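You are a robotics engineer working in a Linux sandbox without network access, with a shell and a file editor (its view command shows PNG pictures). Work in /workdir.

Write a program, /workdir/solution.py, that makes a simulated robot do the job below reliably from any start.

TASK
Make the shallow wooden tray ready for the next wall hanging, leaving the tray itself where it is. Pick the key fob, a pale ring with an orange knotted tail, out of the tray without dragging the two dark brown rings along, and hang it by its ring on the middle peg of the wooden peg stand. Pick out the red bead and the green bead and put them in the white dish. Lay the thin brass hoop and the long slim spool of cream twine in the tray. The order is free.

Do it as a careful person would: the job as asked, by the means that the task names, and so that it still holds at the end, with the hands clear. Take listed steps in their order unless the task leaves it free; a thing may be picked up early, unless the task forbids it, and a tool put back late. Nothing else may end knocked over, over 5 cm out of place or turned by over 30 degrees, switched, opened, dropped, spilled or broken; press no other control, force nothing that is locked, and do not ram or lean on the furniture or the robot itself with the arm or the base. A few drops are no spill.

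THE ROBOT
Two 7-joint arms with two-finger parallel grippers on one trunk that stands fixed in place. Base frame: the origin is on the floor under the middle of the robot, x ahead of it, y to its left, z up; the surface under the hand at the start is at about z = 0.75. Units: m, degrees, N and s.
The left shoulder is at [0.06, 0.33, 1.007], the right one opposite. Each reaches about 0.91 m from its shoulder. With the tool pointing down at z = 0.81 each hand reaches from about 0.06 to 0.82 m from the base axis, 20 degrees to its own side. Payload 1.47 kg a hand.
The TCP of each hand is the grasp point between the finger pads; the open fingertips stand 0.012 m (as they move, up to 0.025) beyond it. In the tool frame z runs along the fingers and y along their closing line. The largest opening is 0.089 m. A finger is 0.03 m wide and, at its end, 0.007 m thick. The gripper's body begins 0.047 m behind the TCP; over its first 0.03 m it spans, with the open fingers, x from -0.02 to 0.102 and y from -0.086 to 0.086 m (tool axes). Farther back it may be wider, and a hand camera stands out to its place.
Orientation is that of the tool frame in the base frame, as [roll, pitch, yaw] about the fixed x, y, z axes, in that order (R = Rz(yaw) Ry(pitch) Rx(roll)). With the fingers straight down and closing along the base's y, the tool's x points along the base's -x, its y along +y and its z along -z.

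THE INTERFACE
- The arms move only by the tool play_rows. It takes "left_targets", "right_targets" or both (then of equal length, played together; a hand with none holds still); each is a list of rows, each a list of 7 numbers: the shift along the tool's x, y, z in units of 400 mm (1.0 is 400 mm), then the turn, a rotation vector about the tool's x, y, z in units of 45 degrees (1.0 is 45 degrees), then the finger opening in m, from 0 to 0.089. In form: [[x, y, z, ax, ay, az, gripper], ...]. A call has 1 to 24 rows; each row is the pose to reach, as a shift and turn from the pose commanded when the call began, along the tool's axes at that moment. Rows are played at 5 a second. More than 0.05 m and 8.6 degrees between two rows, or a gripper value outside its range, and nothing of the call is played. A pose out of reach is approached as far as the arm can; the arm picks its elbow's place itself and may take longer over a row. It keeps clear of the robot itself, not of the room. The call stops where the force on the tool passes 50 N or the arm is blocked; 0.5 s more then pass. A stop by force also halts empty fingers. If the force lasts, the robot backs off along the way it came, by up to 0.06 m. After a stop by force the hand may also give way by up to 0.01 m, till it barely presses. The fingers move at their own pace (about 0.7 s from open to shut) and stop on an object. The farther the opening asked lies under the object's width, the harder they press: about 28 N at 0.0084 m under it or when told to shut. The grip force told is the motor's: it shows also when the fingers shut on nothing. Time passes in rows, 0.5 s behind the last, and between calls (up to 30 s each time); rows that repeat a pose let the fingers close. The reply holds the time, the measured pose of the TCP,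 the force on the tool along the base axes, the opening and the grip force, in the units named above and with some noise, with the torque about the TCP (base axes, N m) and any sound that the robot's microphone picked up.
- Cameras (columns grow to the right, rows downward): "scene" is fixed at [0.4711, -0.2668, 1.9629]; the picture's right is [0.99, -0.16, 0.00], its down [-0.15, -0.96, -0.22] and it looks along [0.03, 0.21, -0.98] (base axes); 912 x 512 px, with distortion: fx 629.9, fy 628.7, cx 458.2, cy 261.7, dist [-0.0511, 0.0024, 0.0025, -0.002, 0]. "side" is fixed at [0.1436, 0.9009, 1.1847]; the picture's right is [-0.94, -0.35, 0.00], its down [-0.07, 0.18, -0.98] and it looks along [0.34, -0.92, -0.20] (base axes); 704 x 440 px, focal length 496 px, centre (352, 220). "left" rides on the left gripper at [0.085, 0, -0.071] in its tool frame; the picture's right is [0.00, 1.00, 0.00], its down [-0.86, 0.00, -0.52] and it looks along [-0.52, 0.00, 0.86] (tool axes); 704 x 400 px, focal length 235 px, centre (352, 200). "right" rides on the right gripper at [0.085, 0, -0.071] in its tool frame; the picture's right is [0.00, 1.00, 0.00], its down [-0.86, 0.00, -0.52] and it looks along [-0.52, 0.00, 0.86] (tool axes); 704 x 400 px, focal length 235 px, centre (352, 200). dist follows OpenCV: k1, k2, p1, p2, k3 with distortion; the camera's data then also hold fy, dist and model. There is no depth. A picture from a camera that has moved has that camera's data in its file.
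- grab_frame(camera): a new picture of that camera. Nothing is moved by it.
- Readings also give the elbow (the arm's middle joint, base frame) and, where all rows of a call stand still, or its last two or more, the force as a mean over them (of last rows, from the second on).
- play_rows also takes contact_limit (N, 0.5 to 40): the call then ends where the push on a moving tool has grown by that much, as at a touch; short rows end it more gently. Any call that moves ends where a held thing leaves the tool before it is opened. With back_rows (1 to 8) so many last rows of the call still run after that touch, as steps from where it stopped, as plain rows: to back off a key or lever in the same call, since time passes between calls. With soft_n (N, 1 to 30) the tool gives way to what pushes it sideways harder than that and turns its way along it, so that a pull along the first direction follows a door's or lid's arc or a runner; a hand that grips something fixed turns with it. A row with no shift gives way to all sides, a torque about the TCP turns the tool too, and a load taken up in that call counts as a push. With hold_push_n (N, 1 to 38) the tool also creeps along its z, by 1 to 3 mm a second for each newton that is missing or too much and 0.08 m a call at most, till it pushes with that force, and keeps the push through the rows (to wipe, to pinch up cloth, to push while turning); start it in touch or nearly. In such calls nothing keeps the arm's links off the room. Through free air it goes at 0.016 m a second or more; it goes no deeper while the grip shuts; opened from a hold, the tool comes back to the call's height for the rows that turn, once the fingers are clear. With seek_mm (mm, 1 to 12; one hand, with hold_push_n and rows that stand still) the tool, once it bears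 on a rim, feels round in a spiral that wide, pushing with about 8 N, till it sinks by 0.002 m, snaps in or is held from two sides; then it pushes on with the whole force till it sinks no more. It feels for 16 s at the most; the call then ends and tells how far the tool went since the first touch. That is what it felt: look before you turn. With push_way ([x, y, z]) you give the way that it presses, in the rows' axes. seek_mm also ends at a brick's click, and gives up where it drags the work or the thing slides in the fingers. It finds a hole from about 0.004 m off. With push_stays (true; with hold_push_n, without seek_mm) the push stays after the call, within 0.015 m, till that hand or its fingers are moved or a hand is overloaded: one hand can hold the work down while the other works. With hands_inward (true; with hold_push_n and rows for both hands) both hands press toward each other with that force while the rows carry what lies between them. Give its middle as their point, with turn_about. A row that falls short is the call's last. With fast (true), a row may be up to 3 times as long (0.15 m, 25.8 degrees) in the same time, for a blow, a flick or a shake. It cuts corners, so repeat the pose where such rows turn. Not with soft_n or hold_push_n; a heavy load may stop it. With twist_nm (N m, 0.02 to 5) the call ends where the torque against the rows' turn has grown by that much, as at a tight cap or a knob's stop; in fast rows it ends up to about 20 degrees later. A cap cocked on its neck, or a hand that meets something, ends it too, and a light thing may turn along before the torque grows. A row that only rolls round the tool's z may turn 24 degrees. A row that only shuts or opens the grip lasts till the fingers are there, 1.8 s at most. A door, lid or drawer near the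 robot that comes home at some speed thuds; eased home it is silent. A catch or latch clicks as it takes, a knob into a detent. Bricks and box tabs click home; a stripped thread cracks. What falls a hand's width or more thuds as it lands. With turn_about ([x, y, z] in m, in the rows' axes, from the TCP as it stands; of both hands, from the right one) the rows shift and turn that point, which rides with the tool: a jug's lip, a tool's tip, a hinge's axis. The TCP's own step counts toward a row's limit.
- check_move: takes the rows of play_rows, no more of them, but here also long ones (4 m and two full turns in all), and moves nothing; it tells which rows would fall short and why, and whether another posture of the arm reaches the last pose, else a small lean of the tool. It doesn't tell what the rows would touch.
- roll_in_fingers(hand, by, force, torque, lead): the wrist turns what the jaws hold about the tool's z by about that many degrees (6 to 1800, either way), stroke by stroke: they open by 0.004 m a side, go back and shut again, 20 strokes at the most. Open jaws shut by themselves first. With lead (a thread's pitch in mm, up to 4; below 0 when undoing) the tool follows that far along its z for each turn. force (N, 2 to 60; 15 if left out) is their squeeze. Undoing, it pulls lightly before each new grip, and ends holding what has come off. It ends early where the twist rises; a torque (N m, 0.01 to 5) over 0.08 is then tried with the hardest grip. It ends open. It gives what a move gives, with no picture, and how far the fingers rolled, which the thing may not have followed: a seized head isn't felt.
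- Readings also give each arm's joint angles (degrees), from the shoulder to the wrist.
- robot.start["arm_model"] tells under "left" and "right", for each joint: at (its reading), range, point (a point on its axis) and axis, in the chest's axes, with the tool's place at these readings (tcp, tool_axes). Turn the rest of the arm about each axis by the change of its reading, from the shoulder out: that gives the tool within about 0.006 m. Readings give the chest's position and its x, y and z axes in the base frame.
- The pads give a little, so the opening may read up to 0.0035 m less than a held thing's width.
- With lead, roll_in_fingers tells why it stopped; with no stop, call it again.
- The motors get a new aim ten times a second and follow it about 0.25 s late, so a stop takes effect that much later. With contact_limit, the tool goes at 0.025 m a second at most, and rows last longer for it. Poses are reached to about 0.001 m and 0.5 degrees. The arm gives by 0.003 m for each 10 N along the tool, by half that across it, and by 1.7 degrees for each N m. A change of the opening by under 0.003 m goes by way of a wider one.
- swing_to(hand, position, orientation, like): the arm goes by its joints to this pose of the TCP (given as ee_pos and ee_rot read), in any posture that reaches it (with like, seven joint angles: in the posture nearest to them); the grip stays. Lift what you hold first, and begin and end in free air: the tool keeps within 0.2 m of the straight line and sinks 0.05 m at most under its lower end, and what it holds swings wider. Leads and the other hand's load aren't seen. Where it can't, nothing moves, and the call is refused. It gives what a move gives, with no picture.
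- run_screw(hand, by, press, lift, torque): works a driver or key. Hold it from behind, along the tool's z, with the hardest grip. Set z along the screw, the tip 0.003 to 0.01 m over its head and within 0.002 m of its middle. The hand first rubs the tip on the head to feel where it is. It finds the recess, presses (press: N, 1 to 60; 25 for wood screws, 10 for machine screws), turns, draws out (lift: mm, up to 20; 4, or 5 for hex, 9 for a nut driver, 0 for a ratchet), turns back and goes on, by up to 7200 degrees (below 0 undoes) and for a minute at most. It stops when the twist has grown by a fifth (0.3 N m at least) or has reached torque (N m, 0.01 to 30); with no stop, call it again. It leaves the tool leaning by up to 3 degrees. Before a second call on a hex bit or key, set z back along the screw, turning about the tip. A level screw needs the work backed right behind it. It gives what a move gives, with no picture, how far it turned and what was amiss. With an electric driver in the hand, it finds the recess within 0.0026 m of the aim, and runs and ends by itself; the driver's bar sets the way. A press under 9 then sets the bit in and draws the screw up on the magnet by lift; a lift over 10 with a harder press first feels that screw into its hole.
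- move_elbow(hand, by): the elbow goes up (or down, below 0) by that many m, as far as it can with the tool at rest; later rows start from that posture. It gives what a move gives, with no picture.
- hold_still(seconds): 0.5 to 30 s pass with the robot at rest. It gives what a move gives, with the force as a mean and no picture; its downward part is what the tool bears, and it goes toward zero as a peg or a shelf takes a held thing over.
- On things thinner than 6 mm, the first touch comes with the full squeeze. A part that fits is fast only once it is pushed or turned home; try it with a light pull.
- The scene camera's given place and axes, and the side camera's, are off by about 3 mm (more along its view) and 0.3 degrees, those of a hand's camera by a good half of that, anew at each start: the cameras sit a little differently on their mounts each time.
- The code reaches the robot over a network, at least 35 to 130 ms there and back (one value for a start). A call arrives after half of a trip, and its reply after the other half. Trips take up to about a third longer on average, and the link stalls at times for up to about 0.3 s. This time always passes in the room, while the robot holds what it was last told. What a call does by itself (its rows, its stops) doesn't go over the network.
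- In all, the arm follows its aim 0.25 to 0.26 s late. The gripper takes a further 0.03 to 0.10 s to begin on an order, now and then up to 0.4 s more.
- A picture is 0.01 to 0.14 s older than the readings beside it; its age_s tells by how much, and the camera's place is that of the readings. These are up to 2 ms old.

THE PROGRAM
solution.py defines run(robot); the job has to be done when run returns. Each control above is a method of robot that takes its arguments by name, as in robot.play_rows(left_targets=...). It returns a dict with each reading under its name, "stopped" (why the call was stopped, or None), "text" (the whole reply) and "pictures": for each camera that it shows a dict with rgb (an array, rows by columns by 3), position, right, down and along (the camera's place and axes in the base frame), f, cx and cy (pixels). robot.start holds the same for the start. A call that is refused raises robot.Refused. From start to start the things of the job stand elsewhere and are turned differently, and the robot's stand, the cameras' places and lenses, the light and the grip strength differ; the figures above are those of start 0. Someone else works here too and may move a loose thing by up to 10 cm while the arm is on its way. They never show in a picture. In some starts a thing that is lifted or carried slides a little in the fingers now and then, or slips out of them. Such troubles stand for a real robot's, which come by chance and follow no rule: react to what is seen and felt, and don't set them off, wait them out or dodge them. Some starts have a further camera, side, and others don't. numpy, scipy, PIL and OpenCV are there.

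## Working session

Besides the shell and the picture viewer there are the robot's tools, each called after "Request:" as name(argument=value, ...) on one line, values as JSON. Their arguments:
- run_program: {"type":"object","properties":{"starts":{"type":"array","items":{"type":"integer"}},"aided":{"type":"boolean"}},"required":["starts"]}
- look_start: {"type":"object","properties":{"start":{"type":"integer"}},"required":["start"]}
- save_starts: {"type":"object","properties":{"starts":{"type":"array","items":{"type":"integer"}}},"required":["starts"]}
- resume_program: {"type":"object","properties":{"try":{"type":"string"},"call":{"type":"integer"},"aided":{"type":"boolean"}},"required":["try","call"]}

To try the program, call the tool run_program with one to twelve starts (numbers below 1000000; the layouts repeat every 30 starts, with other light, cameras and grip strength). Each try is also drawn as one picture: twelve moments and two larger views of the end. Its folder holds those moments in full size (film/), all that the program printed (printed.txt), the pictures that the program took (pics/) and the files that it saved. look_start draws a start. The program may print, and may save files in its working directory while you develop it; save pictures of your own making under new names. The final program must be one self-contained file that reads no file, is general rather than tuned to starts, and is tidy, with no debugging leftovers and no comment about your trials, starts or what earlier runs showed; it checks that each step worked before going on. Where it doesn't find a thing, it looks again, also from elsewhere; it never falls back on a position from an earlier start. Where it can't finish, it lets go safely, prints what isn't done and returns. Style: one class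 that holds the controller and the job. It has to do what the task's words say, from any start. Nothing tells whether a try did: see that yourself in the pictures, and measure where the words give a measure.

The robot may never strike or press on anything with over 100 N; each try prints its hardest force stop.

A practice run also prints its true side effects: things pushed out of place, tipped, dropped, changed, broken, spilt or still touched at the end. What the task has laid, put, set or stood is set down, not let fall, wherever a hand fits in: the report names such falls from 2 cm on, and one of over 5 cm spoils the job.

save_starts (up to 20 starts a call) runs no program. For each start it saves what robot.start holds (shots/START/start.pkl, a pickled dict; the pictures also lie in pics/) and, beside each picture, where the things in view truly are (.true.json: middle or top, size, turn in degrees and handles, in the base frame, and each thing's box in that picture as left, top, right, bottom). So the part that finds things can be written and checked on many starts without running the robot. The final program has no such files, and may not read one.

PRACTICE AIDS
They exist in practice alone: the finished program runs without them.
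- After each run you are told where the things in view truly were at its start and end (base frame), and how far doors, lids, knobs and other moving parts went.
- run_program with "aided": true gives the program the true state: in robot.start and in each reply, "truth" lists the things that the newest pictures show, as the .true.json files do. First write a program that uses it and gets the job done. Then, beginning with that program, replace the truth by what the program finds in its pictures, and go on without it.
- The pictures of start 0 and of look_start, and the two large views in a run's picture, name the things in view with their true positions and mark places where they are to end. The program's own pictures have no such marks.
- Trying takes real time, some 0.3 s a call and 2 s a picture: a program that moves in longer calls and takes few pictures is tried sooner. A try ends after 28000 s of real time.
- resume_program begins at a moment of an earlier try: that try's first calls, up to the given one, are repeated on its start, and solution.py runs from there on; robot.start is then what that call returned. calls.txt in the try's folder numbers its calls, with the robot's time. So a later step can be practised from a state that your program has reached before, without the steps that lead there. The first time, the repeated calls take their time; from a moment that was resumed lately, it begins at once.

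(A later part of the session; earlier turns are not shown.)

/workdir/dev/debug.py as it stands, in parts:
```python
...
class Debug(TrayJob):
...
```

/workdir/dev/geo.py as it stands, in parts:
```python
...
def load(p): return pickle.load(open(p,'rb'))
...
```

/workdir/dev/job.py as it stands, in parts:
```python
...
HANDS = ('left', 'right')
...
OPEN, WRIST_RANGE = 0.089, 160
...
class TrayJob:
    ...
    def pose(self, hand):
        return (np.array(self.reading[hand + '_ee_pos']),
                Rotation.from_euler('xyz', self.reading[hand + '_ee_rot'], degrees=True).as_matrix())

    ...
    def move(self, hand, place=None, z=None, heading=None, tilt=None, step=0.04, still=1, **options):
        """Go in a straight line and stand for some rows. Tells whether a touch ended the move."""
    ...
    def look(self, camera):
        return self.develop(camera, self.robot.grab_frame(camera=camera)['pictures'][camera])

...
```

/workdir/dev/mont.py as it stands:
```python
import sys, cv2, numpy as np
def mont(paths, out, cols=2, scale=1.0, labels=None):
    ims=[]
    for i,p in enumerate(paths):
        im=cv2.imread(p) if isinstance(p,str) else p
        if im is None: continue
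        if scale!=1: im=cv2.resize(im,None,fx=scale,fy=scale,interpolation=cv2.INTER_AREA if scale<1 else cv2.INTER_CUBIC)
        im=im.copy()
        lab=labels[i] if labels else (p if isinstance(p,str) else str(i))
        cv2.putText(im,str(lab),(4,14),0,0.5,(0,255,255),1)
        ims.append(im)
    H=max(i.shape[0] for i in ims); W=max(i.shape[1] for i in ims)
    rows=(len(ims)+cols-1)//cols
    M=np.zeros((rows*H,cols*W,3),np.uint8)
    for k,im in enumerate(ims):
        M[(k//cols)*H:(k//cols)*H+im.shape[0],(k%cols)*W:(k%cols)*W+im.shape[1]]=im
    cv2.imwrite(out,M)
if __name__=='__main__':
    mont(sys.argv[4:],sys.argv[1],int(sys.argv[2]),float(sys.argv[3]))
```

View /workdir/runs/006_start0/film.png

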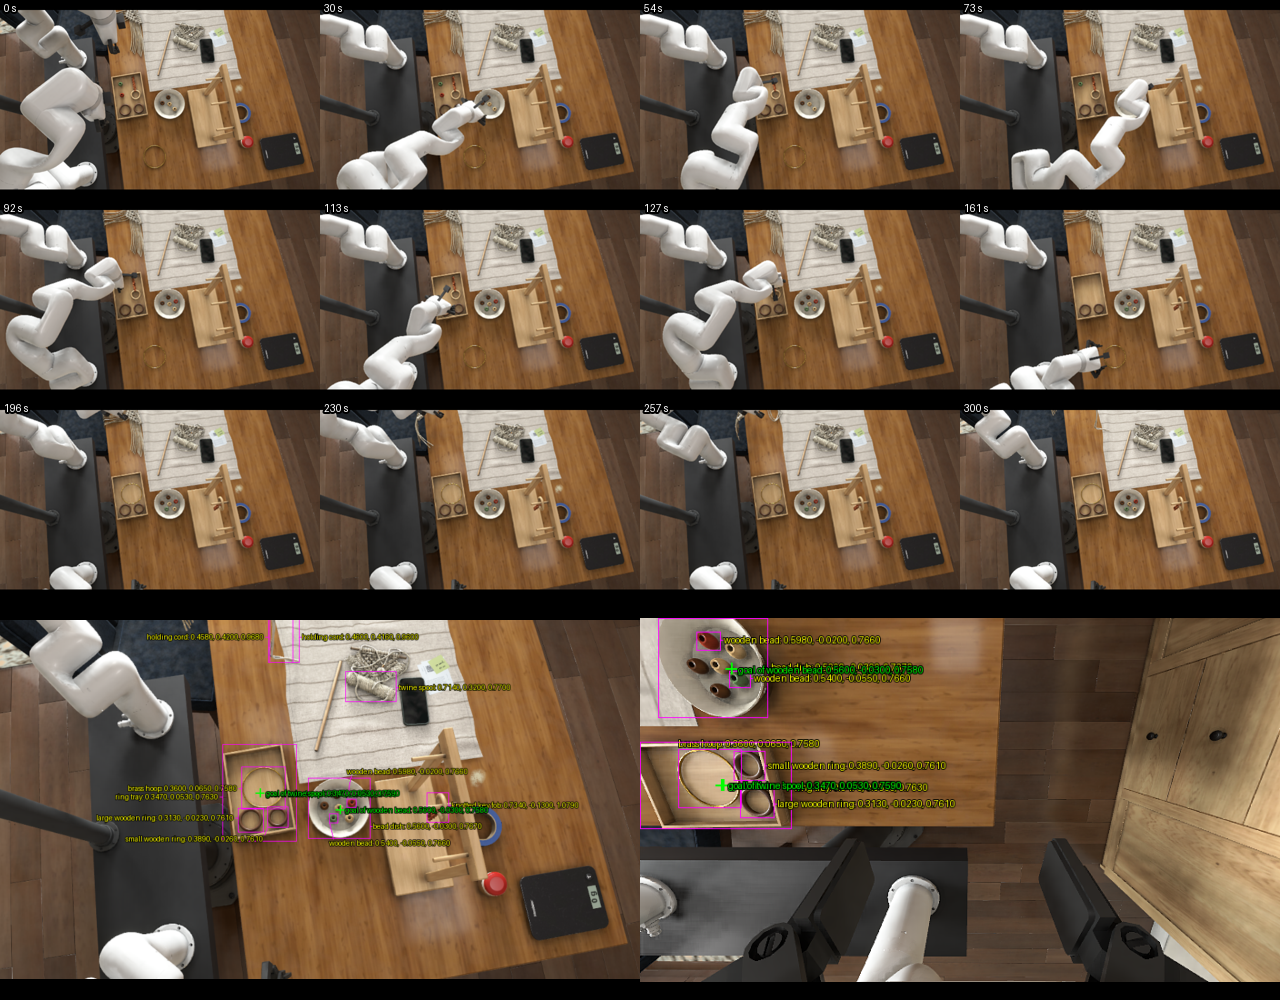

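```bash
cd /workdir; cut -c1-230 runs/006_start0/printed.txt | head -150
```

```text
  t=5.2 l n=22 [0.378, 0.404, 1.118, -21.65, 13.25] e=[-0.7, 1.2, 0.5] w=0.0889 F=[-0.1, -0.2, -0.1] j7=-28.3   
  t=6.6 l n=4 [0.38, 0.44, 1.1, 0.024, 14.9] e=[0.3, 0.2, -0.7] w=0.0889 F=[-0.2, -0.2, 0.8] j7=-12.1   
  t=11.6 r n=22 [0.371, -0.401, 1.118, 21.461, 13.206] e=[0.3, -1.5, -0.3] w=0.089 F=[0.6, -0.6, -0.6] j7=-35.6   
  t=13.0 r n=4 [0.38, -0.44, 1.1, 0.0, 15.05] e=[0.2, -0.4, -0.9] w=0.089 F=[0.4, 0.6, 0.0] j7=-20.1   
    find dish in left half 0.6: e=(-1.5,2.4) a=1/90 s=0.88 0.3s
    find dish in right half 0.6: e=(1.9,-3.9) a=-1/90 s=0.83 0.3s
  t=30.4 r n=14 [0.489, -0.07, 0.865, 31.293, 25.05] e=[-1.1, -0.8, 0.0] w=0.089 F=[-0.5, 0.0, 0.7] j7=5.4   
  pic 1 right
    find dish in 1 half 0.12: e=(-0.8,1.0) a=0/90 s=0.77 | e=(-30.2,0.6) a=2/90 s=0.34 0.1s
    find tray in left half 0.6: e=(-0.9,0.6) a=91/91 s=0.78 | e=(399.8,-140.4) a=91/91 s=0.61 6.0s
    find tray in right half 0.6: e=(-1.5,-2.4) a=91/91 s=0.80 | e=(402.9,-145.0) a=90/91 s=0.49 6.2s
  t=44.7 r n=7 [0.297, -0.014, 0.865, 53.086, 25.05] e=[-1.1, -0.0, 0.0] w=0.089 F=[1.1, 0.4, -0.4] j7=-24.2   
  pic 2 right
    find tray in 2 half 0.12: e=(-3.1,3.2) a=91/91 s=0.75 | e=(-2.6,-61.8) a=90/91 s=0.35 1.4s
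    rings ['e=(-3.2,-5.2) a=-1/91 s=0.78', 'e=(-2.1,-5.0) a=-0/91 s=0.66']
    find red bead in 2 half 0.12: e=(-2.6,2.7) a=-2/91 s=1.00 | e=(-2.6,2.7) a=3/91 s=1.00 0.1s
    find green bead in 2 half 0.12: e=(-3.1,5.2) a=3/91 s=0.98 | e=(64.9,10.2) a=0/91 s=0.00 0.0s
    find fob in 2 half 0.12: e=(0.3,3.8) a=-88/-89 s=0.79 | e=(-68.8,-76.3) a=-92/-89 s=0.44 1.3s
== red bead
  t=48.9 r n=3 [0.262, -0.004, 0.865, 58.225, 25.0] e=[-0.0, -0.4, -0.4] w=0.089 F=[-0.4, 0.7, -0.5] j7=-25.9   
  pic 3 right
    find red bead in 3 half 0.12: e=(-1.6,1.7) a=3/91 s=0.99 | e=(76.1,-5.7) a=3/91 s=0.19 0.1s
    find tray in 3 half 0.1: e=(-3.3,1.7) a=91/91 s=0.70 | e=(-4.2,-63.3) a=90/91 s=0.36 1.2s
    rings ['e=(-3.0,-3.9) a=-1/91 s=0.83', 'e=(-1.7,-5.0) a=1/91 s=0.65']
    find green bead in 3 half 0.12: e=(-1.3,4.2) a=3/91 s=0.95 | e=(64.7,2.7) a=0/91 s=0.00 0.1s
    find fob in 3 half 0.12: e=(1.7,3.2) a=-88/-89 s=0.76 | e=(-63.8,-73.4) a=-89/-89 s=0.43 1.3s
  t=54.2 r n=9 [0.306, 0.064, 0.828, 13.434, -0.05] e=[0.7, 1.0, 0.3] w=0.0434 F=[0.1, 0.3, -0.4] j7=62.9   
  pic 4 right
    find red bead in 4 half 0.02: e=(-2.4,1.8) a=1/91 s=0.94 0.0s
  t=55.3 r n=2 [0.305, 0.064, 0.828, 13.434, -0.05] e=[-0.1, 0.5, 0.3] w=0.0434 F=[-0.7, 0.9, -0.4] j7=63.0   
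  t=59.5 r n=18 [0.304, 0.065, 0.784, 13.467, -0.075] e=[-0.2, 1.3, 0.4] w=0.0434 F=[-0.5, 0.5, 0.7] j7=68.1 {'contact_limit': 2}  
  t=61.3 r n=5 [0.304, 0.065, 0.784, 13.483, -0.088] e=[-0.2, 0.5, -0.1] w=0.0237 F=[0.2, -1.0, -0.5] j7=68.2   
  t=62.9 r n=5 [0.304, 0.064, 0.828, 13.434, -0.05] e=[-0.5, -0.2, -0.3] w=0.0237 F=[0.4, 0.3, 0.1] j7=63.1   
  t=65.7 r n=11 [0.49, -0.07, 0.828, 31.093, 30.0] e=[-0.7, 0.6, -0.9] w=0.0237 F=[0.0, -0.6, -0.2] j7=61.7   
  pic 5 right
    find dish in 5 half 0.12: e=(-0.5,1.4) a=0/90 s=0.67 | e=(-42.1,-4.9) a=-0/90 s=0.36 0.1s
  t=68.6 r n=7 [0.596, -0.021, 0.828, 30.0, 0.05] e=[0.2, -0.2, -0.1] w=0.0237 F=[-0.7, -0.6, 0.8] j7=20.0   
  t=73.3 r n=21 [0.596, -0.021, 0.783, 30.0, 0.1] e=[0.1, -0.4, 6.8] w=0.0237 F=[0.2, 0.0, 0.5] j7=21.2 {'contact_limit': 2} stopped in row 21 (right hand): the force on the tool changed by as much as was asked; the 
  t=74.8 r n=5 [0.596, -0.021, 0.783, 30.0, 0.05] e=[0.5, 0.4, -0.2] w=0.0317 F=[-1.0, -0.3, 0.0] j7=20.7   
  t=76.4 r n=5 [0.595, -0.021, 0.828, 29.95, 0.1] e=[-0.1, -0.1, 0.4] w=0.0317 F=[-0.1, 0.1, 0.1] j7=19.6   
  t=78.2 r n=6 [0.525, -0.062, 0.864, 29.842, 24.9] e=[-1.2, -0.8, -1.4] w=0.0887 F=[-0.8, 0.5, -1.1] j7=29.0   
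  pic 6 right
    find red bead in 6 half 0.12: e=(-0.8,2.9) a=3/105 s=0.93 | e=(-51.3,1.9) a=0/90 s=0.00 0.0s
    find dish in 6 half 0.1: e=(-0.3,0.9) a=-1/90 s=0.76 0.0s
== green bead
  t=81.1 r n=10 [0.267, 0.06, 0.866, 61.994, 25.15] e=[-0.8, -0.8, 1.7] w=0.0887 F=[0.7, 0.6, -0.4] j7=28.9   
  pic 7 right
    find green bead in 7 half 0.12: e=(-1.3,2.7) a=1/91 s=0.97 | e=(-126.3,2.2) a=0/91 s=0.00 0.1s
    find tray in 7 half 0.1: e=(-3.0,1.8) a=91/91 s=0.77 | e=(-45.5,40.1) a=-1/91 s=0.42 1.4s
    rings ['e=(86.1,169.3) a=1/91 s=0.39', 'e=(-15.0,82.3) a=1/91 s=0.51']
    find fob in 7 half 0.12: e=(1.7,1.2) a=-88/-89 s=0.83 | e=(11.0,98.5) a=68/-89 s=0.56 1.2s
  t=86.9 r n=11 [0.305, 0.13, 0.828, 0.658, -0.05] e=[0.5, 0.2, 0.6] w=0.0436 F=[0.1, 1.1, 0.6] j7=41.3   
  pic 8 right
    find green bead in 8 half 0.02: e=(-2.4,2.7) a=1/91 s=1.00 0.0s
  t=88.0 r n=2 [0.304, 0.13, 0.828, 0.708, -0.05] e=[0.3, 0.4, 0.6] w=0.0436 F=[0.1, 0.7, 0.7] j7=41.4   
  t=92.3 r n=18 [0.304, 0.13, 0.784, 0.754, -0.025] e=[0.3, -0.5, 0.8] w=0.0436 F=[-1.4, -0.7, -0.5] j7=37.5 {'contact_limit': 2}  
  t=93.9 r n=5 [0.304, 0.13, 0.785, 0.777, -0.063] e=[0.1, -0.2, 0.3] w=0.0245 F=[-0.2, -1.0, 1.3] j7=37.8   
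  t=95.5 r n=5 [0.304, 0.13, 0.828, 0.458, -0.0] e=[0.1, 0.3, -0.1] w=0.0245 F=[0.3, -0.1, 0.0] j7=41.8   
  t=98.5 r n=12 [0.492, -0.07, 0.828, 31.029, 30.05] e=[1.7, 0.7, -0.8] w=0.0245 F=[-0.8, 0.2, -0.4] j7=-42.3   
  pic 9 right
    find dish in 9 half 0.12: e=(-0.3,1.3) a=1/90 s=0.64 | e=(-27.1,50.9) a=2/90 s=0.26 0.0s
  t=101.4 r n=7 [0.539, -0.057, 0.828, 30.0, 0.1] e=[-1.3, 0.4, -0.5] w=0.0242 F=[-0.2, -0.1, 0.0] j7=-15.6   
  t=106.0 r n=21 [0.539, -0.056, 0.782, 30.101, 0.3] e=[-0.4, 0.9, 6.4] w=0.0242 F=[0.6, -0.7, -0.3] j7=-18.5 {'contact_limit': 2} stopped in row 20 (right hand): the force on the tool changed by as much as was asked; the 
  t=107.6 r n=5 [0.539, -0.056, 0.782, 30.1, 0.1] e=[-0.1, -0.3, 0.0] w=0.0316 F=[-0.4, 0.4, 0.0] j7=-18.1   
  t=109.2 r n=5 [0.54, -0.057, 0.827, 30.05, 0.0] e=[0.3, -0.8, -1.6] w=0.0316 F=[-0.2, -0.4, -0.5] j7=-16.6   
  t=111.0 r n=6 [0.469, -0.096, 0.865, 29.835, 24.95] e=[1.1, -0.0, 0.0] w=0.0883 F=[-0.6, 0.3, 0.7] j7=4.7   
  pic 10 right
    find green bead in 10 half 0.12: e=(-0.4,1.9) a=-2/141 s=0.97 | e=(-107.4,-36.6) a=0/90 s=0.00 0.1s
    find dish in 10 half 0.1: e=(-2.3,0.8) a=-1/90 s=0.79 | e=(-32.4,-1.1) a=2/90 s=0.37 0.1s
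== fob
  t=113.2 r n=7 [0.331, -0.007, 0.864, 49.864, 25.0] e=[-1.2, 0.2, -1.0] w=0.0883 F=[-0.1, 0.1, 0.6] j7=21.9   
  pic 11 right
    find fob in 11 half 0.12: e=(-0.6,3.3) a=-89/-89 s=0.81 | e=(10.2,101.7) a=66/-89 s=0.43 1.4s
    find tray in 11 half 0.1: e=(-1.7,3.0) a=92/91 s=0.75 | e=(-40.4,41.5) a=173/91 s=0.45 1.3s
    rings ['e=(-3.2,-5.5) a=1/91 s=0.71', 'e=(-2.6,-5.0) a=-2/91 s=0.67']
  t=121.0 r n=21 [0.38, 0.104, 0.829, -88.61, -0.15] e=[0.8, -0.3, 1.2] w=0.0335 F=[-0.1, 0.0, -0.2] j7=128.0   
  pic 12 right
    find fob in 12 half 0.02: e=(2.8,0.5) a=-89/-89 s=0.81 | e=(2.2,-8.9) a=31/-89 s=0.10 0.4s
  t=122.5 r n=2 [0.383, 0.101, 0.829, -88.599, -0.1] e=[-0.1, -0.5, 1.1] w=0.0335 F=[-0.5, -0.2, -0.4] j7=127.8   
  t=127.4 r n=22 [0.384, 0.102, 0.781, -88.5, -0.2] e=[0.3, 0.8, 6.8] w=0.0335 F=[-0.7, 0.0, 0.7] j7=125.0 {'contact_limit': 2} stopped in row 22 (right hand): the force on the tool changed by as much as was asked; the 
  t=129.0 r n=5 [0.383, 0.102, 0.781, -88.55, -0.2] e=[-0.1, 0.1, 0.4] w=0.0081 F=[-0.1, -0.3, 2.2] j7=125.1   
  t=130.6 r n=5 [0.384, 0.101, 0.828, -88.599, 0.05] e=[0.9, -0.3, -0.5] w=0.0081 F=[0.6, 0.4, -0.8] j7=126.9   
  t=134.0 r n=14 [0.5, -0.135, 0.828, 0.351, -0.05] e=[-0.4, -0.8, -0.6] w=0.0081 F=[-0.4, -0.2, 0.6] j7=14.8   
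  t=137.6 r n=15 [0.519, -0.134, 1.088, 0.451, 89.922] e=[-0.7, 1.3, 0.4] w=0.0081 F=[-0.3, -0.2, -0.7] j7=134.8   
  pic 13 right
    find stand in 13 half 0.13: e=(0.0,3.4) a=-1/0 s=0.68 | e=(0.1,3.4) a=-1/0 s=0.68 1.3s
    held ring [50.3 -1.3 14.7] [([0.539, -0.133, 1.097], -89.0, 90)]
  t=141.6 r n=6 [0.614, -0.125, 1.086, -0.915, 90.007] e=[0.7, 1.3, -0.1] w=0.0081 F=[-0.5, 1.0, -0.7] j7=145.6   
  pic 14 right
    find stand in 14 half 0.02: e=(-0.0,3.4) a=-1/0 s=0.52 | e=(-0.0,3.5) a=-1/0 s=0.52 0.6s
    held ring [51.5 -1.4 17.1] [([0.634, -0.124, 1.094], -90.0, 90)]
  t=144.3 r n=4 [0.645, -0.127, 1.085, -0.878, 90.01] e=[-1.2, -0.8, 0.7] w=0.0081 F=[0.1, -0.4, -0.2] j7=150.5   
  t=148.5 r n=18 [0.713, -0.127, 1.084, -0.978, 90.021] e=[-0.3, -0.3, -0.6] w=0.0081 F=[0.1, -0.5, 0.0] j7=160.0 {'contact_limit': 2}  
  t=150.9 r n=14 [0.714, -0.129, 1.072, -1.099, 90.293] e=[1.0, -1.6, 15.5] w=0.0081 F=[0.3, -0.5, 0.8] j7=162.3 {'contact_limit': 2} stopped in row 9 (right hand): the force on the tool changed by as much as was asked; the  
  t=152.4 r n=5 [0.714, -0.128, 1.072, -1.05, 90.257] e=[0.2, 1.0, 0.2] w=0.0401 F=[0.4, 0.8, 0.1] j7=161.8   
  t=155.0 r n=10 [0.54, -0.124, 1.073, -0.928, 89.834] e=[-1.0, 0.7, 0.8] w=0.0401 F=[-0.4, -0.8, 0.5] j7=137.9   
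  t=156.2 r n=3 [0.538, -0.123, 1.076, -0.978, 90.063] e=[-0.2, 0.7, 0.9] w=0.0889 F=[-0.9, 0.3, -0.9] j7=137.5   
   TRUTH pic 15 knotted key fob [0.634, -0.124, 1.094] -> [0.734, -0.13, 1.079] yaw -90.0 tilt 90
  pic 15 right
    find stand in 15 half 0.12: e=(-0.1,1.0) a=1/0 s=0.71 | e=(-0.1,0.9) a=1/0 s=0.71 1.6s
    tail 1.00
== hoop
    find hoop in left half 0.6: e=(-0.2,4.2) a=-0/-6 s=0.37 | e=(450.6,328.9) a=1/-6 s=0.08 0.2s
    find hoop in right half 0.6: e=(-0.4,-2.6) a=3/-6 s=0.51 | e=(-55.4,285.6) a=2/-6 s=0.09 0.1s
  t=161.2 r n=11 [0.376, -0.284, 0.888, 4.153, 32.3] e=[20.2, 22.3, 22.5] w=0.0889 F=[-0.6, -0.2, -0.2] j7=47.7   
hoop: the arm does not reach that far.
  t=162.8 r n=5 [0.376, -0.284, 0.888, 4.127, 32.35] e=[0.3, 0.1, 0.3] w=0.0889 F=[-0.3, -0.7, 0.2] j7=47.4   
  t=164.0 r n=2 [0.376, -0.284, 0.887, 4.113, 32.375] e=[-0.0, -0.5, -0.5] w=0.0889 F=[-0.3, 0.0, 0.3] j7=47.4   
    find hoop in left half 0.6: e=(-0.2,4.2) a=-0/-6 s=0.37 | e=(450.6,328.9) a=1/-6 s=0.08 0.1s
    find hoop in right half 0.6: e=(-0.4,-2.6) a=3/-6 s=0.51 | e=(-55.4,285.6) a=2/-6 s=0.09 0.2s
  t=165.9 r n=3 [0.355, -0.306, 0.865, 4.597, 24.95] e=[0.0, 0.1, 0.4] w=0.0889 F=[1.1, -0.9, 0.2] j7=26.1   
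  pic 16 right
    find hoop in 16 half 0.12: e=(0.4,2.5) a=1/-6 s=0.97 | e=(66.5,97.4) a=1/-6 s=0.13 0.1s
  t=168.1 r n=6 [0.437, -0.354, 0.828, 0.668, -0.2] e=[-0.6, -0.8, -0.4] w=0.0194 F=[-0.2, 0.5, -0.3] j7=2.9   
  pic 17 right
    find hoop in 17 half 0.02: e=(-0.5,3.9) a=-1/-6 s=0.94 0.0s
  t=169.2 r n=2 [0.436, -0.352, 0.828, 0.669, 0.05] e=[0.2, -0.3, 0.1] w=0.0194 F=[0.0, 0.0, 0.3] j7=4.2   
  t=174.5 r n=22 [0.436, -0.353, 0.775, 0.6, 0.1] e=[-0.3, -0.6, 0.9] w=0.0194 F=[0.0, -0.4, -0.2] j7=-17.8 {'contact_limit': 2} stopped in row 22 (right hand): the force on the tool changed by as much as was asked; the 
  t=175.7 r n=3 [0.436, -0.353, 0.775, 0.6, 0.0] e=[0.0, 0.0, -0.1] w=0.0194 F=[-1.9, 0.5, 4.7] j7=-17.9 {'hold_push_n': 5}  
  t=177.7 r n=5 [0.436, -0.353, 0.775, 0.6, 0.0] e=[0.4, 0.0, -0.2] w=0.0072 F=[-0.8, -0.3, 3.1] j7=-18.3   
  t=179.5 r n=6 [0.436, -0.352, 0.827, 0.669, 0.0] e=[0.0, 0.0, -1.1] w=0.0072 F=[-0.2, 0.3, -0.1] j7=5.5   
  t=183.1 r n=17 [0.352, 0.02, 0.828, 1.8, 0.1] e=[6.4, -36.4, -0.1] w=0.0003 F=[-0.5, 0.3, -0.4] j7=39.8  stopped in row 15 (right hand): the held thing left the tool; the commanded pose is now th 
hoop: it slipped out of the fingers.
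  t=184.7 r n=5 [0.353, 0.018, 0.828, 1.65, 0.1] e=[3.1, -3.3, -0.3] w=0.0119 F=[0.0, 0.6, -0.5] j7=39.6   
  t=185.7 r n=2 [0.354, 0.017, 0.828, 1.575, 0.1] e=[1.5, -1.5, 0.5] w=0.0119 F=[0.1, 0.4, -0.4] j7=40.0   
  t=188.3 r n=10 [0.303, 0.013, 0.865, 54.553, 24.95] e=[0.3, 0.5, 0.0] w=0.0888 F=[-0.5, -1.1, -0.4] j7=24.5   
   TRUTH pic 18 brass hoop [0.436, -0.297, 0.752] -> [0.36, 0.065, 0.758] yaw -26.0 tilt 0
  pic 18 right
    find hoop in 18 half 0.12: e=(-0.3,1.8) a=-2/-26 s=0.74 | e=(24.9,-112.5) a=1/-26 s=0.22 0.1s
    find tray in 18 half 0.1: e=(-2.2,0.0) a=91/91 s=0.76 | e=(-1.1,-62.2) a=91/91 s=0.48 1.2s
    rings ['e=(-2.6,-6.4) a=2/91 s=0.74', 'e=(-2.3,-4.8) a=-0/91 s=0.53']
== spool
    find spool in left half 0.6: e=(-281.0,244.0) a=0/-124 s=0.36 | e=(13.0,40.0) a=0/-124 s=0.35 0.0s
    find spool in right half 0.6: e=(-23.0,97.0) a=0/-124 s=0.35 | e=(-284.0,268.0) a=0/-124 s=0.35 0.0s
  t=193.4 r n=15 [0.381, -0.44, 1.1, 0.0, 15.1] e=[1.7, 0.4, 0.1] w=0.0888 F=[0.4, -0.4, 0.7] j7=16.6   
  t=195.8 l n=9 [0.365, 0.521, 0.866, 31.98, 24.9] e=[0.3, 0.0, 1.1] w=0.0889 F=[-0.2, 0.4, -0.5] j7=12.7   
  pic 19 left
    find spool in 19 half 0.12: e=(-270.8,272.6) a=96/-124 s=0.66 | e=(-243.0,197.5) a=101/-124 s=0.44 0.6s
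  t=199.3 l n=11 [0.443, 0.592, 0.827, 96.35, 15.15] e=[-0.9, -1.5, -1.7] w=0.0561 F=[0.4, -0.3, -0.3] j7=88.9   
  pic 20 left
    find spool in 20 half 0.02: e=(-270.1,281.2) a=98/-124 s=0.57 0.3s
  t=200.9 l n=2 [0.443, 0.601, 0.828, 98.133, 15.0] e=[-1.8, -0.4, 0.1] w=0.0561 F=[0.6, -0.5, -0.7] j7=88.8   
  t=205.4 l n=19 [0.444, 0.602, 0.787, 98.178, 15.0] e=[0.8, 1.3, 3.7] w=0.0561 F=[1.0, 0.8, 1.3] j7=93.7 {'contact_limit': 2} stopped in row 19 (left hand): the force on the tool changed by as much as was asked; the  
  t=206.3 l n=5 [0.452, 0.603, 0.796, 97.857, 15.106] e=[8.0, 1.1, 8.9] w=0.0503 F=[-1.5, 0.6, -1.6] j7=93.5  stopped in row 2 (left hand): the force on the tool passed its limit at 61 N (the readings 
spool: stopped in row 2 (left hand): the force on the tool passed its limit at 61 N (the readings are from after the stop); the commanded pose is now the measured one.
  t=207.9 l n=5 [0.452, 0.604, 0.796, 97.953, 15.053] e=[0.8, 0.6, 1.6] w=0.0619 F=[0.7, -0.6, 0.4] j7=92.7   
  t=209.2 l n=4 [0.453, 0.604, 0.828, 97.987, 15.027] e=[0.8, -0.1, 0.4] w=0.0619 F=[-0.3, 0.3, -0.3] j7=88.9   
  t=212.0 l n=11 [0.379, 0.554, 0.865, 35.261, 24.9] e=[0.6, -1.0, 0.5] w=0.089 F=[-0.1, -0.1, -1.2] j7=10.2   
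  pic 21 left
    find spool in 21 half 0.12: e=(-304.5,260.5) a=91/-124 s=0.66 | e=(-229.0,320.1) a=90/-124 s=0.38 0.5s
```

```bash
cd /workdir; cut -c1-200 runs/006_start0/printed.txt | sed -n 150,215p; grep -n "" runs/006_start0/calls.txt | sed -n 60,75p | cut -c1-300; ls runs/006_start0/pics | head -20
```

```text
    find spool in 21 half 0.12: e=(-304.5,260.5) a=91/-124 s=0.66 | e=(-229.0,320.1) a=90/-124 s=0.38 0.5s
  t=214.0 l n=4 [0.344, 0.534, 0.865, 35.707, 25.0] e=[-0.3, -0.0, -0.6] w=0.089 F=[0.3, 0.5, -0.5] j7=10.9   
  pic 22 left
    find spool in 22 half 0.12: e=(-306.2,256.6) a=90/-124 s=0.66 0.5s
  t=217.2 l n=10 [0.409, 0.577, 0.828, 90.012, 14.95] e=[1.4, 1.6, 0.5] w=0.0562 F=[-0.1, 0.5, -0.6] j7=80.7   
  pic 23 left
    find spool in 23 half 0.02: e=(-306.1,264.3) a=92/-124 s=0.58 0.3s
  t=218.6 l n=2 [0.408, 0.585, 0.828, 91.793, 15.0] e=[0.2, 0.4, 0.6] w=0.0562 F=[-0.1, 1.1, 0.2] j7=82.0   
  t=223.3 l n=19 [0.409, 0.584, 0.786, 91.804, 15.1] e=[0.6, -0.4, 3.4] w=0.0562 F=[-0.5, 0.7, -0.3] j7=91.1 {'contact_limit': 2} stopped in row 19 (left hand): the force on the tool changed by as muc
  t=224.2 l n=5 [0.41, 0.585, 0.791, 91.875, 14.5] e=[1.2, 0.8, 4.3] w=0.0325 F=[1.2, 1.0, 3.0] j7=89.1  stopped in row 2 (left hand): the force on the tool passed its limit at 50 N (the readings 
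spool: stopped in row 2 (left hand): the force on the tool passed its limit at 50 N (the readings are from after the stop); the commanded pose is now the measured one.
  t=226.3 l n=5 [0.41, 0.584, 0.79, 91.963, 14.55] e=[-0.5, -0.8, -0.6] w=0.0444 F=[0.7, 0.3, 3.0] j7=89.6   
  t=227.8 l n=5 [0.409, 0.585, 0.827, 92.018, 14.775] e=[-1.6, 0.1, -2.1] w=0.0444 F=[0.2, -0.1, -1.0] j7=82.9   
  t=230.4 l n=10 [0.342, 0.537, 0.864, 36.033, 25.15] e=[-1.6, 0.5, -1.0] w=0.0887 F=[0.6, -0.2, -0.6] j7=10.2   
  pic 24 left
    find spool in 24 half 0.12: e=(-390.4,277.0) a=40/-124 s=0.39 | e=(-431.2,257.9) a=49/-124 s=0.44 0.5s
  t=232.4 l n=4 [0.267, 0.54, 0.864, 45.304, 25.05] e=[0.3, 0.6, -1.3] w=0.0887 F=[1.0, 0.3, -0.5] j7=10.7   
  pic 25 left
    find spool in 25 half 0.12: e=(-513.4,250.6) a=54/-124 s=0.50 | e=(-459.4,270.7) a=66/-124 s=0.38 0.6s
  t=235.8 l n=5 [0.232, 0.527, 0.864, 50.1, 25.2] e=[71.6, 25.9, -0.5] w=0.0887 F=[-0.1, 0.0, 0.1] j7=46.5   
spool: the arm does not reach that far.
  t=237.4 l n=5 [0.232, 0.527, 0.864, 50.121, 25.15] e=[-0.1, -0.1, -0.2] w=0.0887 F=[-0.3, -0.5, -0.6] j7=46.7   
  t=238.4 l n=2 [0.231, 0.527, 0.864, 50.132, 25.125] e=[-0.2, 0.0, -0.2] w=0.0887 F=[0.1, 1.0, -1.1] j7=46.6   
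  t=240.0 l n=5 [0.343, 0.536, 0.865, 36.299, 24.95] e=[-0.6, -2.4, 0.2] w=0.0887 F=[0.4, -0.7, -1.3] j7=55.2   
  pic 26 left
    find spool in 26 half 0.12: e=(-394.3,269.2) a=40/-124 s=0.40 1.0s
  t=242.7 l n=5 [0.263, 0.533, 0.865, 44.969, 25.0] e=[0.3, 0.6, -0.7] w=0.0887 F=[0.9, -0.5, -0.5] j7=49.4   
  pic 27 left
    find spool in 27 half 0.12: e=(-479.7,267.3) a=50/-124 s=0.43 | e=(-507.4,257.0) a=56/-124 s=0.49 0.5s
  t=244.4 l n=4 [0.228, 0.526, 0.866, 50.474, 24.9] e=[38.5, 5.8, 1.3] w=0.0887 F=[0.3, -0.2, -0.2] j7=46.3   
spool: the arm does not reach that far.
  t=246.1 l n=5 [0.228, 0.527, 0.866, 50.495, 24.8] e=[-0.1, 0.4, -0.2] w=0.0887 F=[0.2, 0.2, -1.2] j7=46.5   
  t=247.0 l n=2 [0.227, 0.527, 0.866, 50.51, 24.8] e=[-0.8, 1.2, -0.5] w=0.0887 F=[0.1, 0.0, 0.1] j7=46.4   
  t=248.6 l n=5 [0.343, 0.537, 0.865, 36.275, 24.9] e=[-1.0, 0.6, -0.7] w=0.0887 F=[-0.5, 0.3, -0.6] j7=54.9   
  pic 28 left
    find spool in 28 half 0.12: e=(-386.4,280.1) a=40/-124 s=0.42 | e=(-446.5,248.7) a=42/-124 s=0.50 0.5s
  t=250.7 l n=4 [0.271, 0.544, 0.866, 45.205, 25.05] e=[-0.5, 2.7, 1.5] w=0.0887 F=[-0.6, -0.3, -1.2] j7=50.5   
  pic 29 left
    find spool in 29 half 0.12: e=(-519.4,248.3) a=51/-124 s=0.58 | e=(-456.0,277.5) a=66/-124 s=0.38 0.5s
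  t=252.4 l n=6 [0.228, 0.527, 0.866, 51.057, 25.3] e=[72.7, 29.0, 0.7] w=0.0887 F=[-0.1, 0.9, -1.1] j7=46.8   
spool: the arm does not reach that far.
  t=254.0 l n=5 [0.228, 0.528, 0.866, 51.079, 25.2] e=[0.3, 1.1, -0.3] w=0.0887 F=[0.0, 0.5, -0.8] j7=46.9   
  t=255.0 l n=2 [0.228, 0.528, 0.866, 51.089, 25.15] e=[0.1, 0.8, -0.3] w=0.0887 F=[-0.2, -0.4, -0.3] j7=46.9   
  t=256.6 l n=5 [0.344, 0.537, 0.865, 36.054, 24.75] e=[1.3, -0.4, -0.7] w=0.0887 F=[1.1, 0.7, -1.1] j7=55.0   
  pic 30 left
    find spool in 30 half 0.12: e=(-392.8,270.1) a=39/-124 s=0.43 | e=(-442.8,246.9) a=42/-124 s=0.53 0.5s
  t=258.6 l n=4 [0.265, 0.533, 0.865, 44.89, 25.05] e=[1.3, -1.0, 0.6] w=0.0887 F=[0.3, -0.3, -0.5] j7=49.9   
  pic 31 left
    find spool in 31 half 0.12: e=(-475.9,266.9) a=48/-124 s=0.40 | e=(-429.4,319.6) a=56/-124 s=0.34 0.5s
  t=260.4 l n=4 [0.229, 0.526, 0.865, 50.075, 24.7] e=[36.6, 5.7, -0.2] w=0.0887 F=[-0.6, 0.0, 0.0] j7=46.1   
spool: the arm does not reach that far.
  t=262.0 l n=5 [0.229, 0.527, 0.865, 50.129, 24.7] e=[-0.3, 0.8, 0.8] w=0.0887 F=[-1.0, -0.5, -0.2] j7=46.5   
  t=262.9 l n=2 [0.228, 0.527, 0.865, 50.156, 24.7] e=[-0.6, 0.5, 0.4] w=0.0887 F=[0.0, 0.2, -0.4] j7=46.2   
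  t=264.5 l n=5 [0.343, 0.537, 0.865, 36.341, 25.0] e=[-0.4, -0.1, -0.7] w=0.0887 F=[-0.2, 0.5, -1.0] j7=55.0   
  pic 32 left
    find spool in 32 half 0.12: e=(-391.0,272.4) a=39/-124 s=0.42 | e=(-445.7,245.1) a=42/-124 s=0.52 0.5s
  t=266.6 l n=4 [0.266, 0.535, 0.865, 45.009, 25.1] e=[0.6, -1.4, -0.4] w=0.0887 F=[-0.7, 0.0, -0.5] j7=50.5   
  pic 33 left
    find spool in 33 half 0.12: e=(-478.6,263.6) a=48/-124 s=0.43 | e=(-519.7,240.3) a=50/-124 s=0.56 0.5s
  t=268.5 l n=4 [0.229, 0.527, 0.865, 49.9, 25.0] e=[39.0, 9.8, 0.3] w=0.0887 F=[-0.1, 0.5, -0.7] j7=45.8   
spool: the arm does not reach that far.
  t=270.1 l n=5 [0.229, 0.527, 0.865, 49.921, 24.95] e=[0.0, 0.1, -0.1] w=0.0887 F=[-0.1, 0.0, -1.6] j7=45.9   
  t=271.1 l n=2 [0.228, 0.527, 0.865, 49.932, 24.925] e=[-1.1, -0.0, -0.3] w=0.0887 F=[0.5, 0.4, -0.4] j7=45.6   
  t=272.7 l n=5 [0.343, 0.537, 0.864, 36.133, 24.9] e=[0.6, 1.2, -2.3] w=0.0887 F=[-0.3, -0.1, -0.4] j7=54.7   
  pic 34 left
    find spool in 34 half 0.12: e=(-386.2,276.0) a=38/-124 s=0.39 | e=(-444.1,246.2) a=42/-124 s=0.50 0.4s
60:60 156.3 s grab_frame
61:61 161.2 s play_rows
62:62 162.8 s play_rows
63:63 164.0 s play_rows
64:64 165.9 s play_rows
65:65 166.0 s grab_frame
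66:66 168.1 s play_rows
67:67 168.1 s grab_frame
68:68 169.2 s play_rows
69:69 174.5 s play_rows
70:70 175.7 s play_rows
71:71 177.7 s play_rows
72:72 179.5 s play_rows
73:73 183.1 s play_rows
74:74 184.7 s play_rows
75:75 185.7 s play_rows
000_left.json
000_left.png
000_right.json
000_right.png
000_scene.json
000_scene.png
000_side.json
000_side.png
009_right.json
009_right.png
012_right.json
012_right.png
014_right.json
014_right.png
017_right.json
017_right.png
025_right.json
025_right.png
032_right.json
032_right.png
```

```bash
cd /workdir/dev; cat > pm.py <<'EOF'
import sys, pickle, cv2, glob
from mont import mont
run=glob.glob(f'/workdir/runs/{int(sys.argv[1]):03d}_*')[0]
ns=[int(a) for a in sys.argv[4:]]
mont([cv2.imdecode(pickle.load(open(f'{run}/v{n:03d}.pkl','rb'))['png'],1) for n in ns],'/workdir/dev/m1.png',int(sys.argv[2]),float(sys.argv[3]),ns)
EOF
python3 pm.py 6 2 0.9 2 5 13 14 17 19 20 21
```

```text
(no output)
```

View /workdir/dev/m1.png

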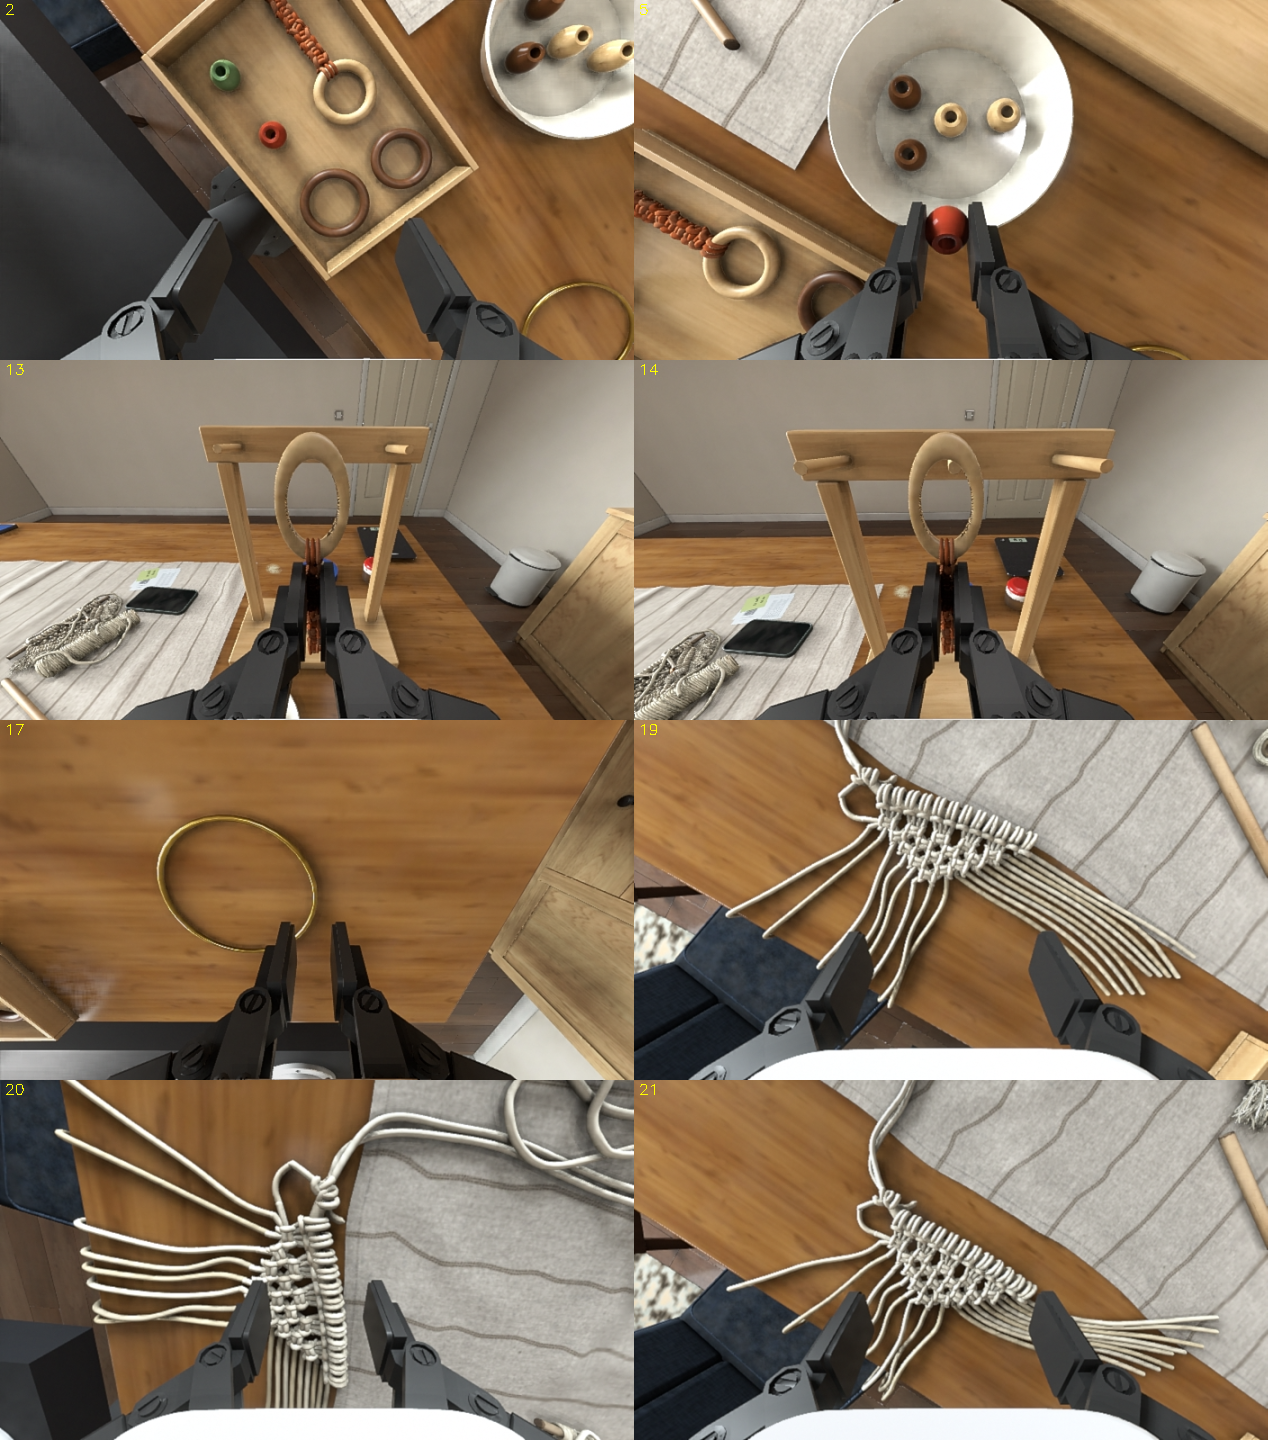

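```bash
cd /workdir; grep -o "t=[0-9.]* right to .* j \[[^]]*\]" runs/004_start0/printed.txt | sed -n 18,45p | sed 's/err.* j / j /' | cut -c1-200; grep -n "hoop\|still" runs/005_start0/printed.txt | cut -c1-200 | head -40
cat > dev/exp1.py <<'EOF'


def run(robot):
    J = Debug.__new__(Debug)
    J.robot, J.reading = robot, robot.start
    J.shoulder = {'left': 0.06 + 0.33j, 'right': 0.06 - 0.33j}
    J.commanded = {hand: J.pose(hand) for hand in HANDS}
    J.opening = {'left': OPEN, 'right': 0}
    J.hand, J.held, J.things, J.on_peg = 'right', None, {}, False
    def show():
        p = J.look('right')
        print([(t['centre'], t['yaw'], t.get('tilt'), t['size']) for t in p['truth'] if t['name'] == 'brass hoop'], J.reading['right_grip_force'])
    show()
    for k in range(3):
        J.move('right', still=15); show()
    for y in (-0.25, -0.35, -0.25, -0.35, -0.25, -0.35):
        J.move('right', 0.436 + 1j * y, step=0.028); show()
EOF
cat dev/job.py dev/debug.py dev/exp1.py > solution.py
```

```text
t=38.9 right to [ 0.5383 -0.0598  0.7829] [40.  0.]  j [5.8, 32.3, 25.8, 109.0, -19.9, 42.9, 2.5]
t=39.9 right to [ 0.538 -0.06   0.86 ] [40.  0.]  j [3.7, 24.4, 28.9, 106.6, -14.4, 52.6, -0.5]
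t=44.3 right to [0.3809 0.101  0.85  ] [-89.   0.]  j [40.3, 20.9, 14.0, 110.7, -6.5, 49.1, 146.8]
t=45.4 right to [0.3809 0.101  0.79  ] [-89.   0.]  j [41.6, 27.3, 12.6, 112.2, -8.6, 41.3, 148.2]
t=47.3 right to [0.3809 0.101  0.77  ] [-89.   0.]  j [41.9, 28.4, 12.1, 112.3, -9.1, 40.6, 148.5]
t=48.1 right to [0.3809 0.101  0.7816] [-89.   0.]  j [41.7, 28.4, 12.3, 112.2, -8.8, 40.2, 148.2]
t=48.9 right to [0.3816 0.1015 0.7815] [-89.   0.]  j [42.1, 28.2, 12.0, 112.5, -9.3, 39.8, 148.8]
t=50.1 right to [0.3809 0.101  0.86  ] [-89.   0.]  j [40.9, 20.3, 13.4, 109.7, -5.8, 50.6, 146.2]
t=53.4 right to [ 0.475 -0.13   1.   ] [0. 0.]  j [18.7, -2.8, 7.2, 114.5, 0.1, 68.6, 26.1]
t=56.5 right to [ 0.575 -0.13   1.091] [ 0 90]  j [-18.3, -16.1, 45.9, 137.9, -137.1, 39.4, 157.3]
t=58.0 right to [ 0.648 -0.13   1.091] [ 0 90]  j [-20.5, 1.1, 46.0, 126.1, -141.6, 44.3, 149.3]
t=61.1 right to [ 0.709 -0.13   1.088] [ 0 90]  j [-21.1, 15.2, 46.8, 114.8, -144.7, 45.9, 142.1]
t=63.4 right to [ 0.709 -0.13   1.068] [ 0 90]  j [-20.8, 16.4, 46.5, 115.3, -146.9, 47.2, 143.1]
t=65.0 right to [ 0.7099 -0.1304  1.0776] [ 0 90]  j [-20.5, 16.5, 46.5, 115.4, -146.1, 47.8, 142.5]
t=66.9 right to [ 0.605 -0.13   1.08 ] [ 0 90]  j [-21.1, -7.4, 48.3, 133.7, -139.6, 43.7, 154.5]
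t=71.1 right to [ 0.445 -0.23   1.05 ] [0 0]  j [22.1, -16.2, -7.0, 119.5, -1.5, 76.8, 15.6]
t=72.9 right to [ 0.436 -0.356  0.85 ] [0 0]  j [14.0, -6.5, -18.2, 145.4, -3.3, 40.7, -1.4]
t=74.1 right to [ 0.436 -0.356  0.785] [0 0]  j [14.2, 3.4, -17.9, 148.6, 1.7, 28.3, -5.4]
t=76.1 right to [ 0.436 -0.356  0.765] [0 0]  j [14.0, 5.5, -17.3, 148.3, 4.2, 26.6, -6.7]
t=76.9 right to [ 0.436  -0.356   0.7756] [0 0]  j [14.1, 5.0, -17.6, 148.6, 3.1, 26.4, -6.4]
t=77.7 right to [ 0.4356 -0.3566  0.7766] [0 0]  j [14.0, 5.0, -17.6, 148.2, 3.2, 27.1, -6.4]
t=78.6 right to [ 0.436 -0.356  0.85 ] [0 0]  j [14.2, 1.2, -18.1, 147.9, 0.8, 30.4, -4.6]
t=81.7 right to [0.3645 0.0542 0.85  ] [31.  0.]  j [41.3, 13.3, 11.2, 121.4, -3.3, 46.1, 23.6]
t=83.1 right to [0.3645 0.0542 0.79  ] [31.  0.]  j [41.2, 19.9, 10.3, 124.1, -5.3, 36.1, 23.8]
t=84.9 right to [0.3645 0.0542 0.77  ] [31.  0.]  j [41.7, 21.2, 9.9, 123.7, -6.0, 35.6, 24.9]
t=85.7 right to [0.3645 0.054  0.7803] [31.  0.]  j [41.7, 21.1, 9.9, 123.7, -6.0, 35.6, 24.9]
t=87.0 right to [0.3645 0.0542 0.87  ] [31.  0.]  j [40.6, 10.4, 11.4, 121.4, -3.2, 48.1, 23.1]
t=91.3 right to [ 0.4 -0.4  1.1] [0. 0.]  j [14.2, -25.6, -19.3, 117.9, -8.3, 86.9, -2.9]
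5:still 0.0 {} 19.7 [0.4372, -0.3562, 0.7781] 0.0002 21.9 [-0.4, -0.6, 5.3] None
7:[('brass hoop', [0.437, -0.299, 0.752], -8.0, 0, [0.124, 0.124, 0.006])]
10:[('brass hoop', [0.437, -0.299, 0.752], -8.0, 0, [0.124, 0.124, 0.006])]
12:still 0.015 {} 27.7 [0.4358, -0.3561, 0.779] 0.0149 0.1 [0.2, 0.4, 1.9] None
14:[('brass hoop', [0.438, -0.291, 0.752], -9.0, 0, [0.124, 0.124, 0.006])]
17:still 0.02 {'hold_push_n': 3} 35.1 [0.4685, -0.3436, 0.7753] 0.0199 0.1 [-0.5, -0.2, 3.1] None
18:still 0.0 {'hold_push_n': 3} 37.1 [0.4681, -0.3435, 0.775] 0.006 28.1 [-1.1, 0.2, 4.3] None
20:[('brass hoop', [0.439, -0.292, 0.795], -9.0, 0, [0.124, 0.124, 0.006])]
23:[('brass hoop', [0.439, -0.293, 0.796], -9.0, 0, [0.124, 0.124, 0.006])]
25:still 0.015 {} 47.3 [0.4681, -0.3422, 0.7754] 0.0148 0.1 [0.0, 0.7, 0.4] None
27:[('brass hoop', [0.44, -0.293, 0.752], -10.0, 0, [0.124, 0.124, 0.006])]
30:still 0.02 {'hold_push_n': 6} 54.5 [0.4408, -0.3522, 0.7752] 0.0199 0.1 [-2.3, -0.6, 7.3] None
31:still 0.0 {} 56.5 [0.4412, -0.3516, 0.7748] 0.0062 26.9 [-1.2, 1.0, 7.2] None
33:[('brass hoop', [0.44, -0.296, 0.795], -11.0, 0, [0.124, 0.124, 0.006])]
36:[('brass hoop', [0.44, -0.296, 0.794], -11.0, 0, [0.124, 0.124, 0.006])]
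38:still 0.015 {} 66.8 [0.4405, -0.3513, 0.7753] 0.0144 0.1 [-0.6, 0.1, 1.9] None
40:[('brass hoop', [0.441, -0.295, 0.752], -12.0, 0, [0.124, 0.124, 0.006])]
43:still 0.0 {'hold_push_n': 2} 76.5 [0.5013, -0.2951, 0.7783] 0.0001 22.0 [0.7, 0.5, 2.5] None
45:[('brass hoop', [0.444, -0.295, 0.752], -12.0, 0, [0.124, 0.124, 0.006])]
48:[('brass hoop', [0.444, -0.295, 0.752], -12.0, 0, [0.124, 0.124, 0.006])]
50:still 0.015 {} 84.4 [0.5001, -0.2959, 0.779] 0.015 0.1 [0.1, 0.2, 2.9] None
52:[('brass hoop', [0.453, -0.295, 0.752], -12.0, 0, [0.124, 0.124, 0.006])]
74:{'stopped': None, 'text': 'every row is in reach', 'every row is in reach': '', 'truth': [{'name': 'knotted key fob', 'centre': [0.381, 0.094, 0.761], 'size': [0.063, 0.142, 0.014], 'yaw': -179.0, 
75:{'stopped': None, 'text': 'every row is in reach', 'every row is in reach': '', 'truth': [{'name': 'knotted key fob', 'centre': [0.381, 0.094, 0.761], 'size': [0.063, 0.142, 0.014], 'yaw': -179.0, 
78:still 0.012 {} 96.4 [0.3815, 0.1008, 0.7811] 0.013 2.3 [-0.2, -0.7, 2.1] None
80:still 0.012 {} 99.0 [0.3813, 0.1011, 0.8078] 0.013 1.3 [0.1, -0.1, -0.1] None
83:still 0.03 {} 103.1 [0.3815, 0.1025, 0.7812] 0.0295 0.1 [-0.6, -0.2, -0.2] None
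84:still 0.01 {} 104.7 [0.3816, 0.1025, 0.7814] 0.0109 5.1 [-0.6, 0.1, 0.9] None
86:still 0.01 {} 107.7 [0.3804, 0.101, 0.8098] 0.0096 0.2 [-0.3, -0.9, -0.3] stopped in row 3 (right hand): the held thing left the tool; the commanded pose is now the measured one
89:still 0.03 {} 111.4 [0.3808, 0.1006, 0.7901] 0.03 0.1 [0.2, 0.2, 0.5] None
90:still 0.007 {} 113.0 [0.3808, 0.1009, 0.7904] 0.0077 0.0 [-0.1, 0.8, -0.1] None
92:still 0.007 {} 115.5 [0.3803, 0.1013, 0.8094] 0.0077 0.2 [-0.4, 0.4, 0.5] None
95:still 0.03 {} 119.2 [0.3816, 0.1009, 0.7901] 0.0297 0.1 [0.3, 0.7, 0.0] None
96:still 0.0 {} 121.0 [0.3816, 0.1009, 0.7901] 0.0 22.9 [-0.3, -0.3, -0.1] None
98:still 0.0 {} 123.6 [0.3809, 0.1014, 0.8092] 0.0 22.8 [-0.2, 0.6, 0.2] None
101:still 0.03 {} 127.5 [0.3798, 0.1008, 0.7894] 0.03 0.0 [-0.1, -1.3, -0.1] None
```

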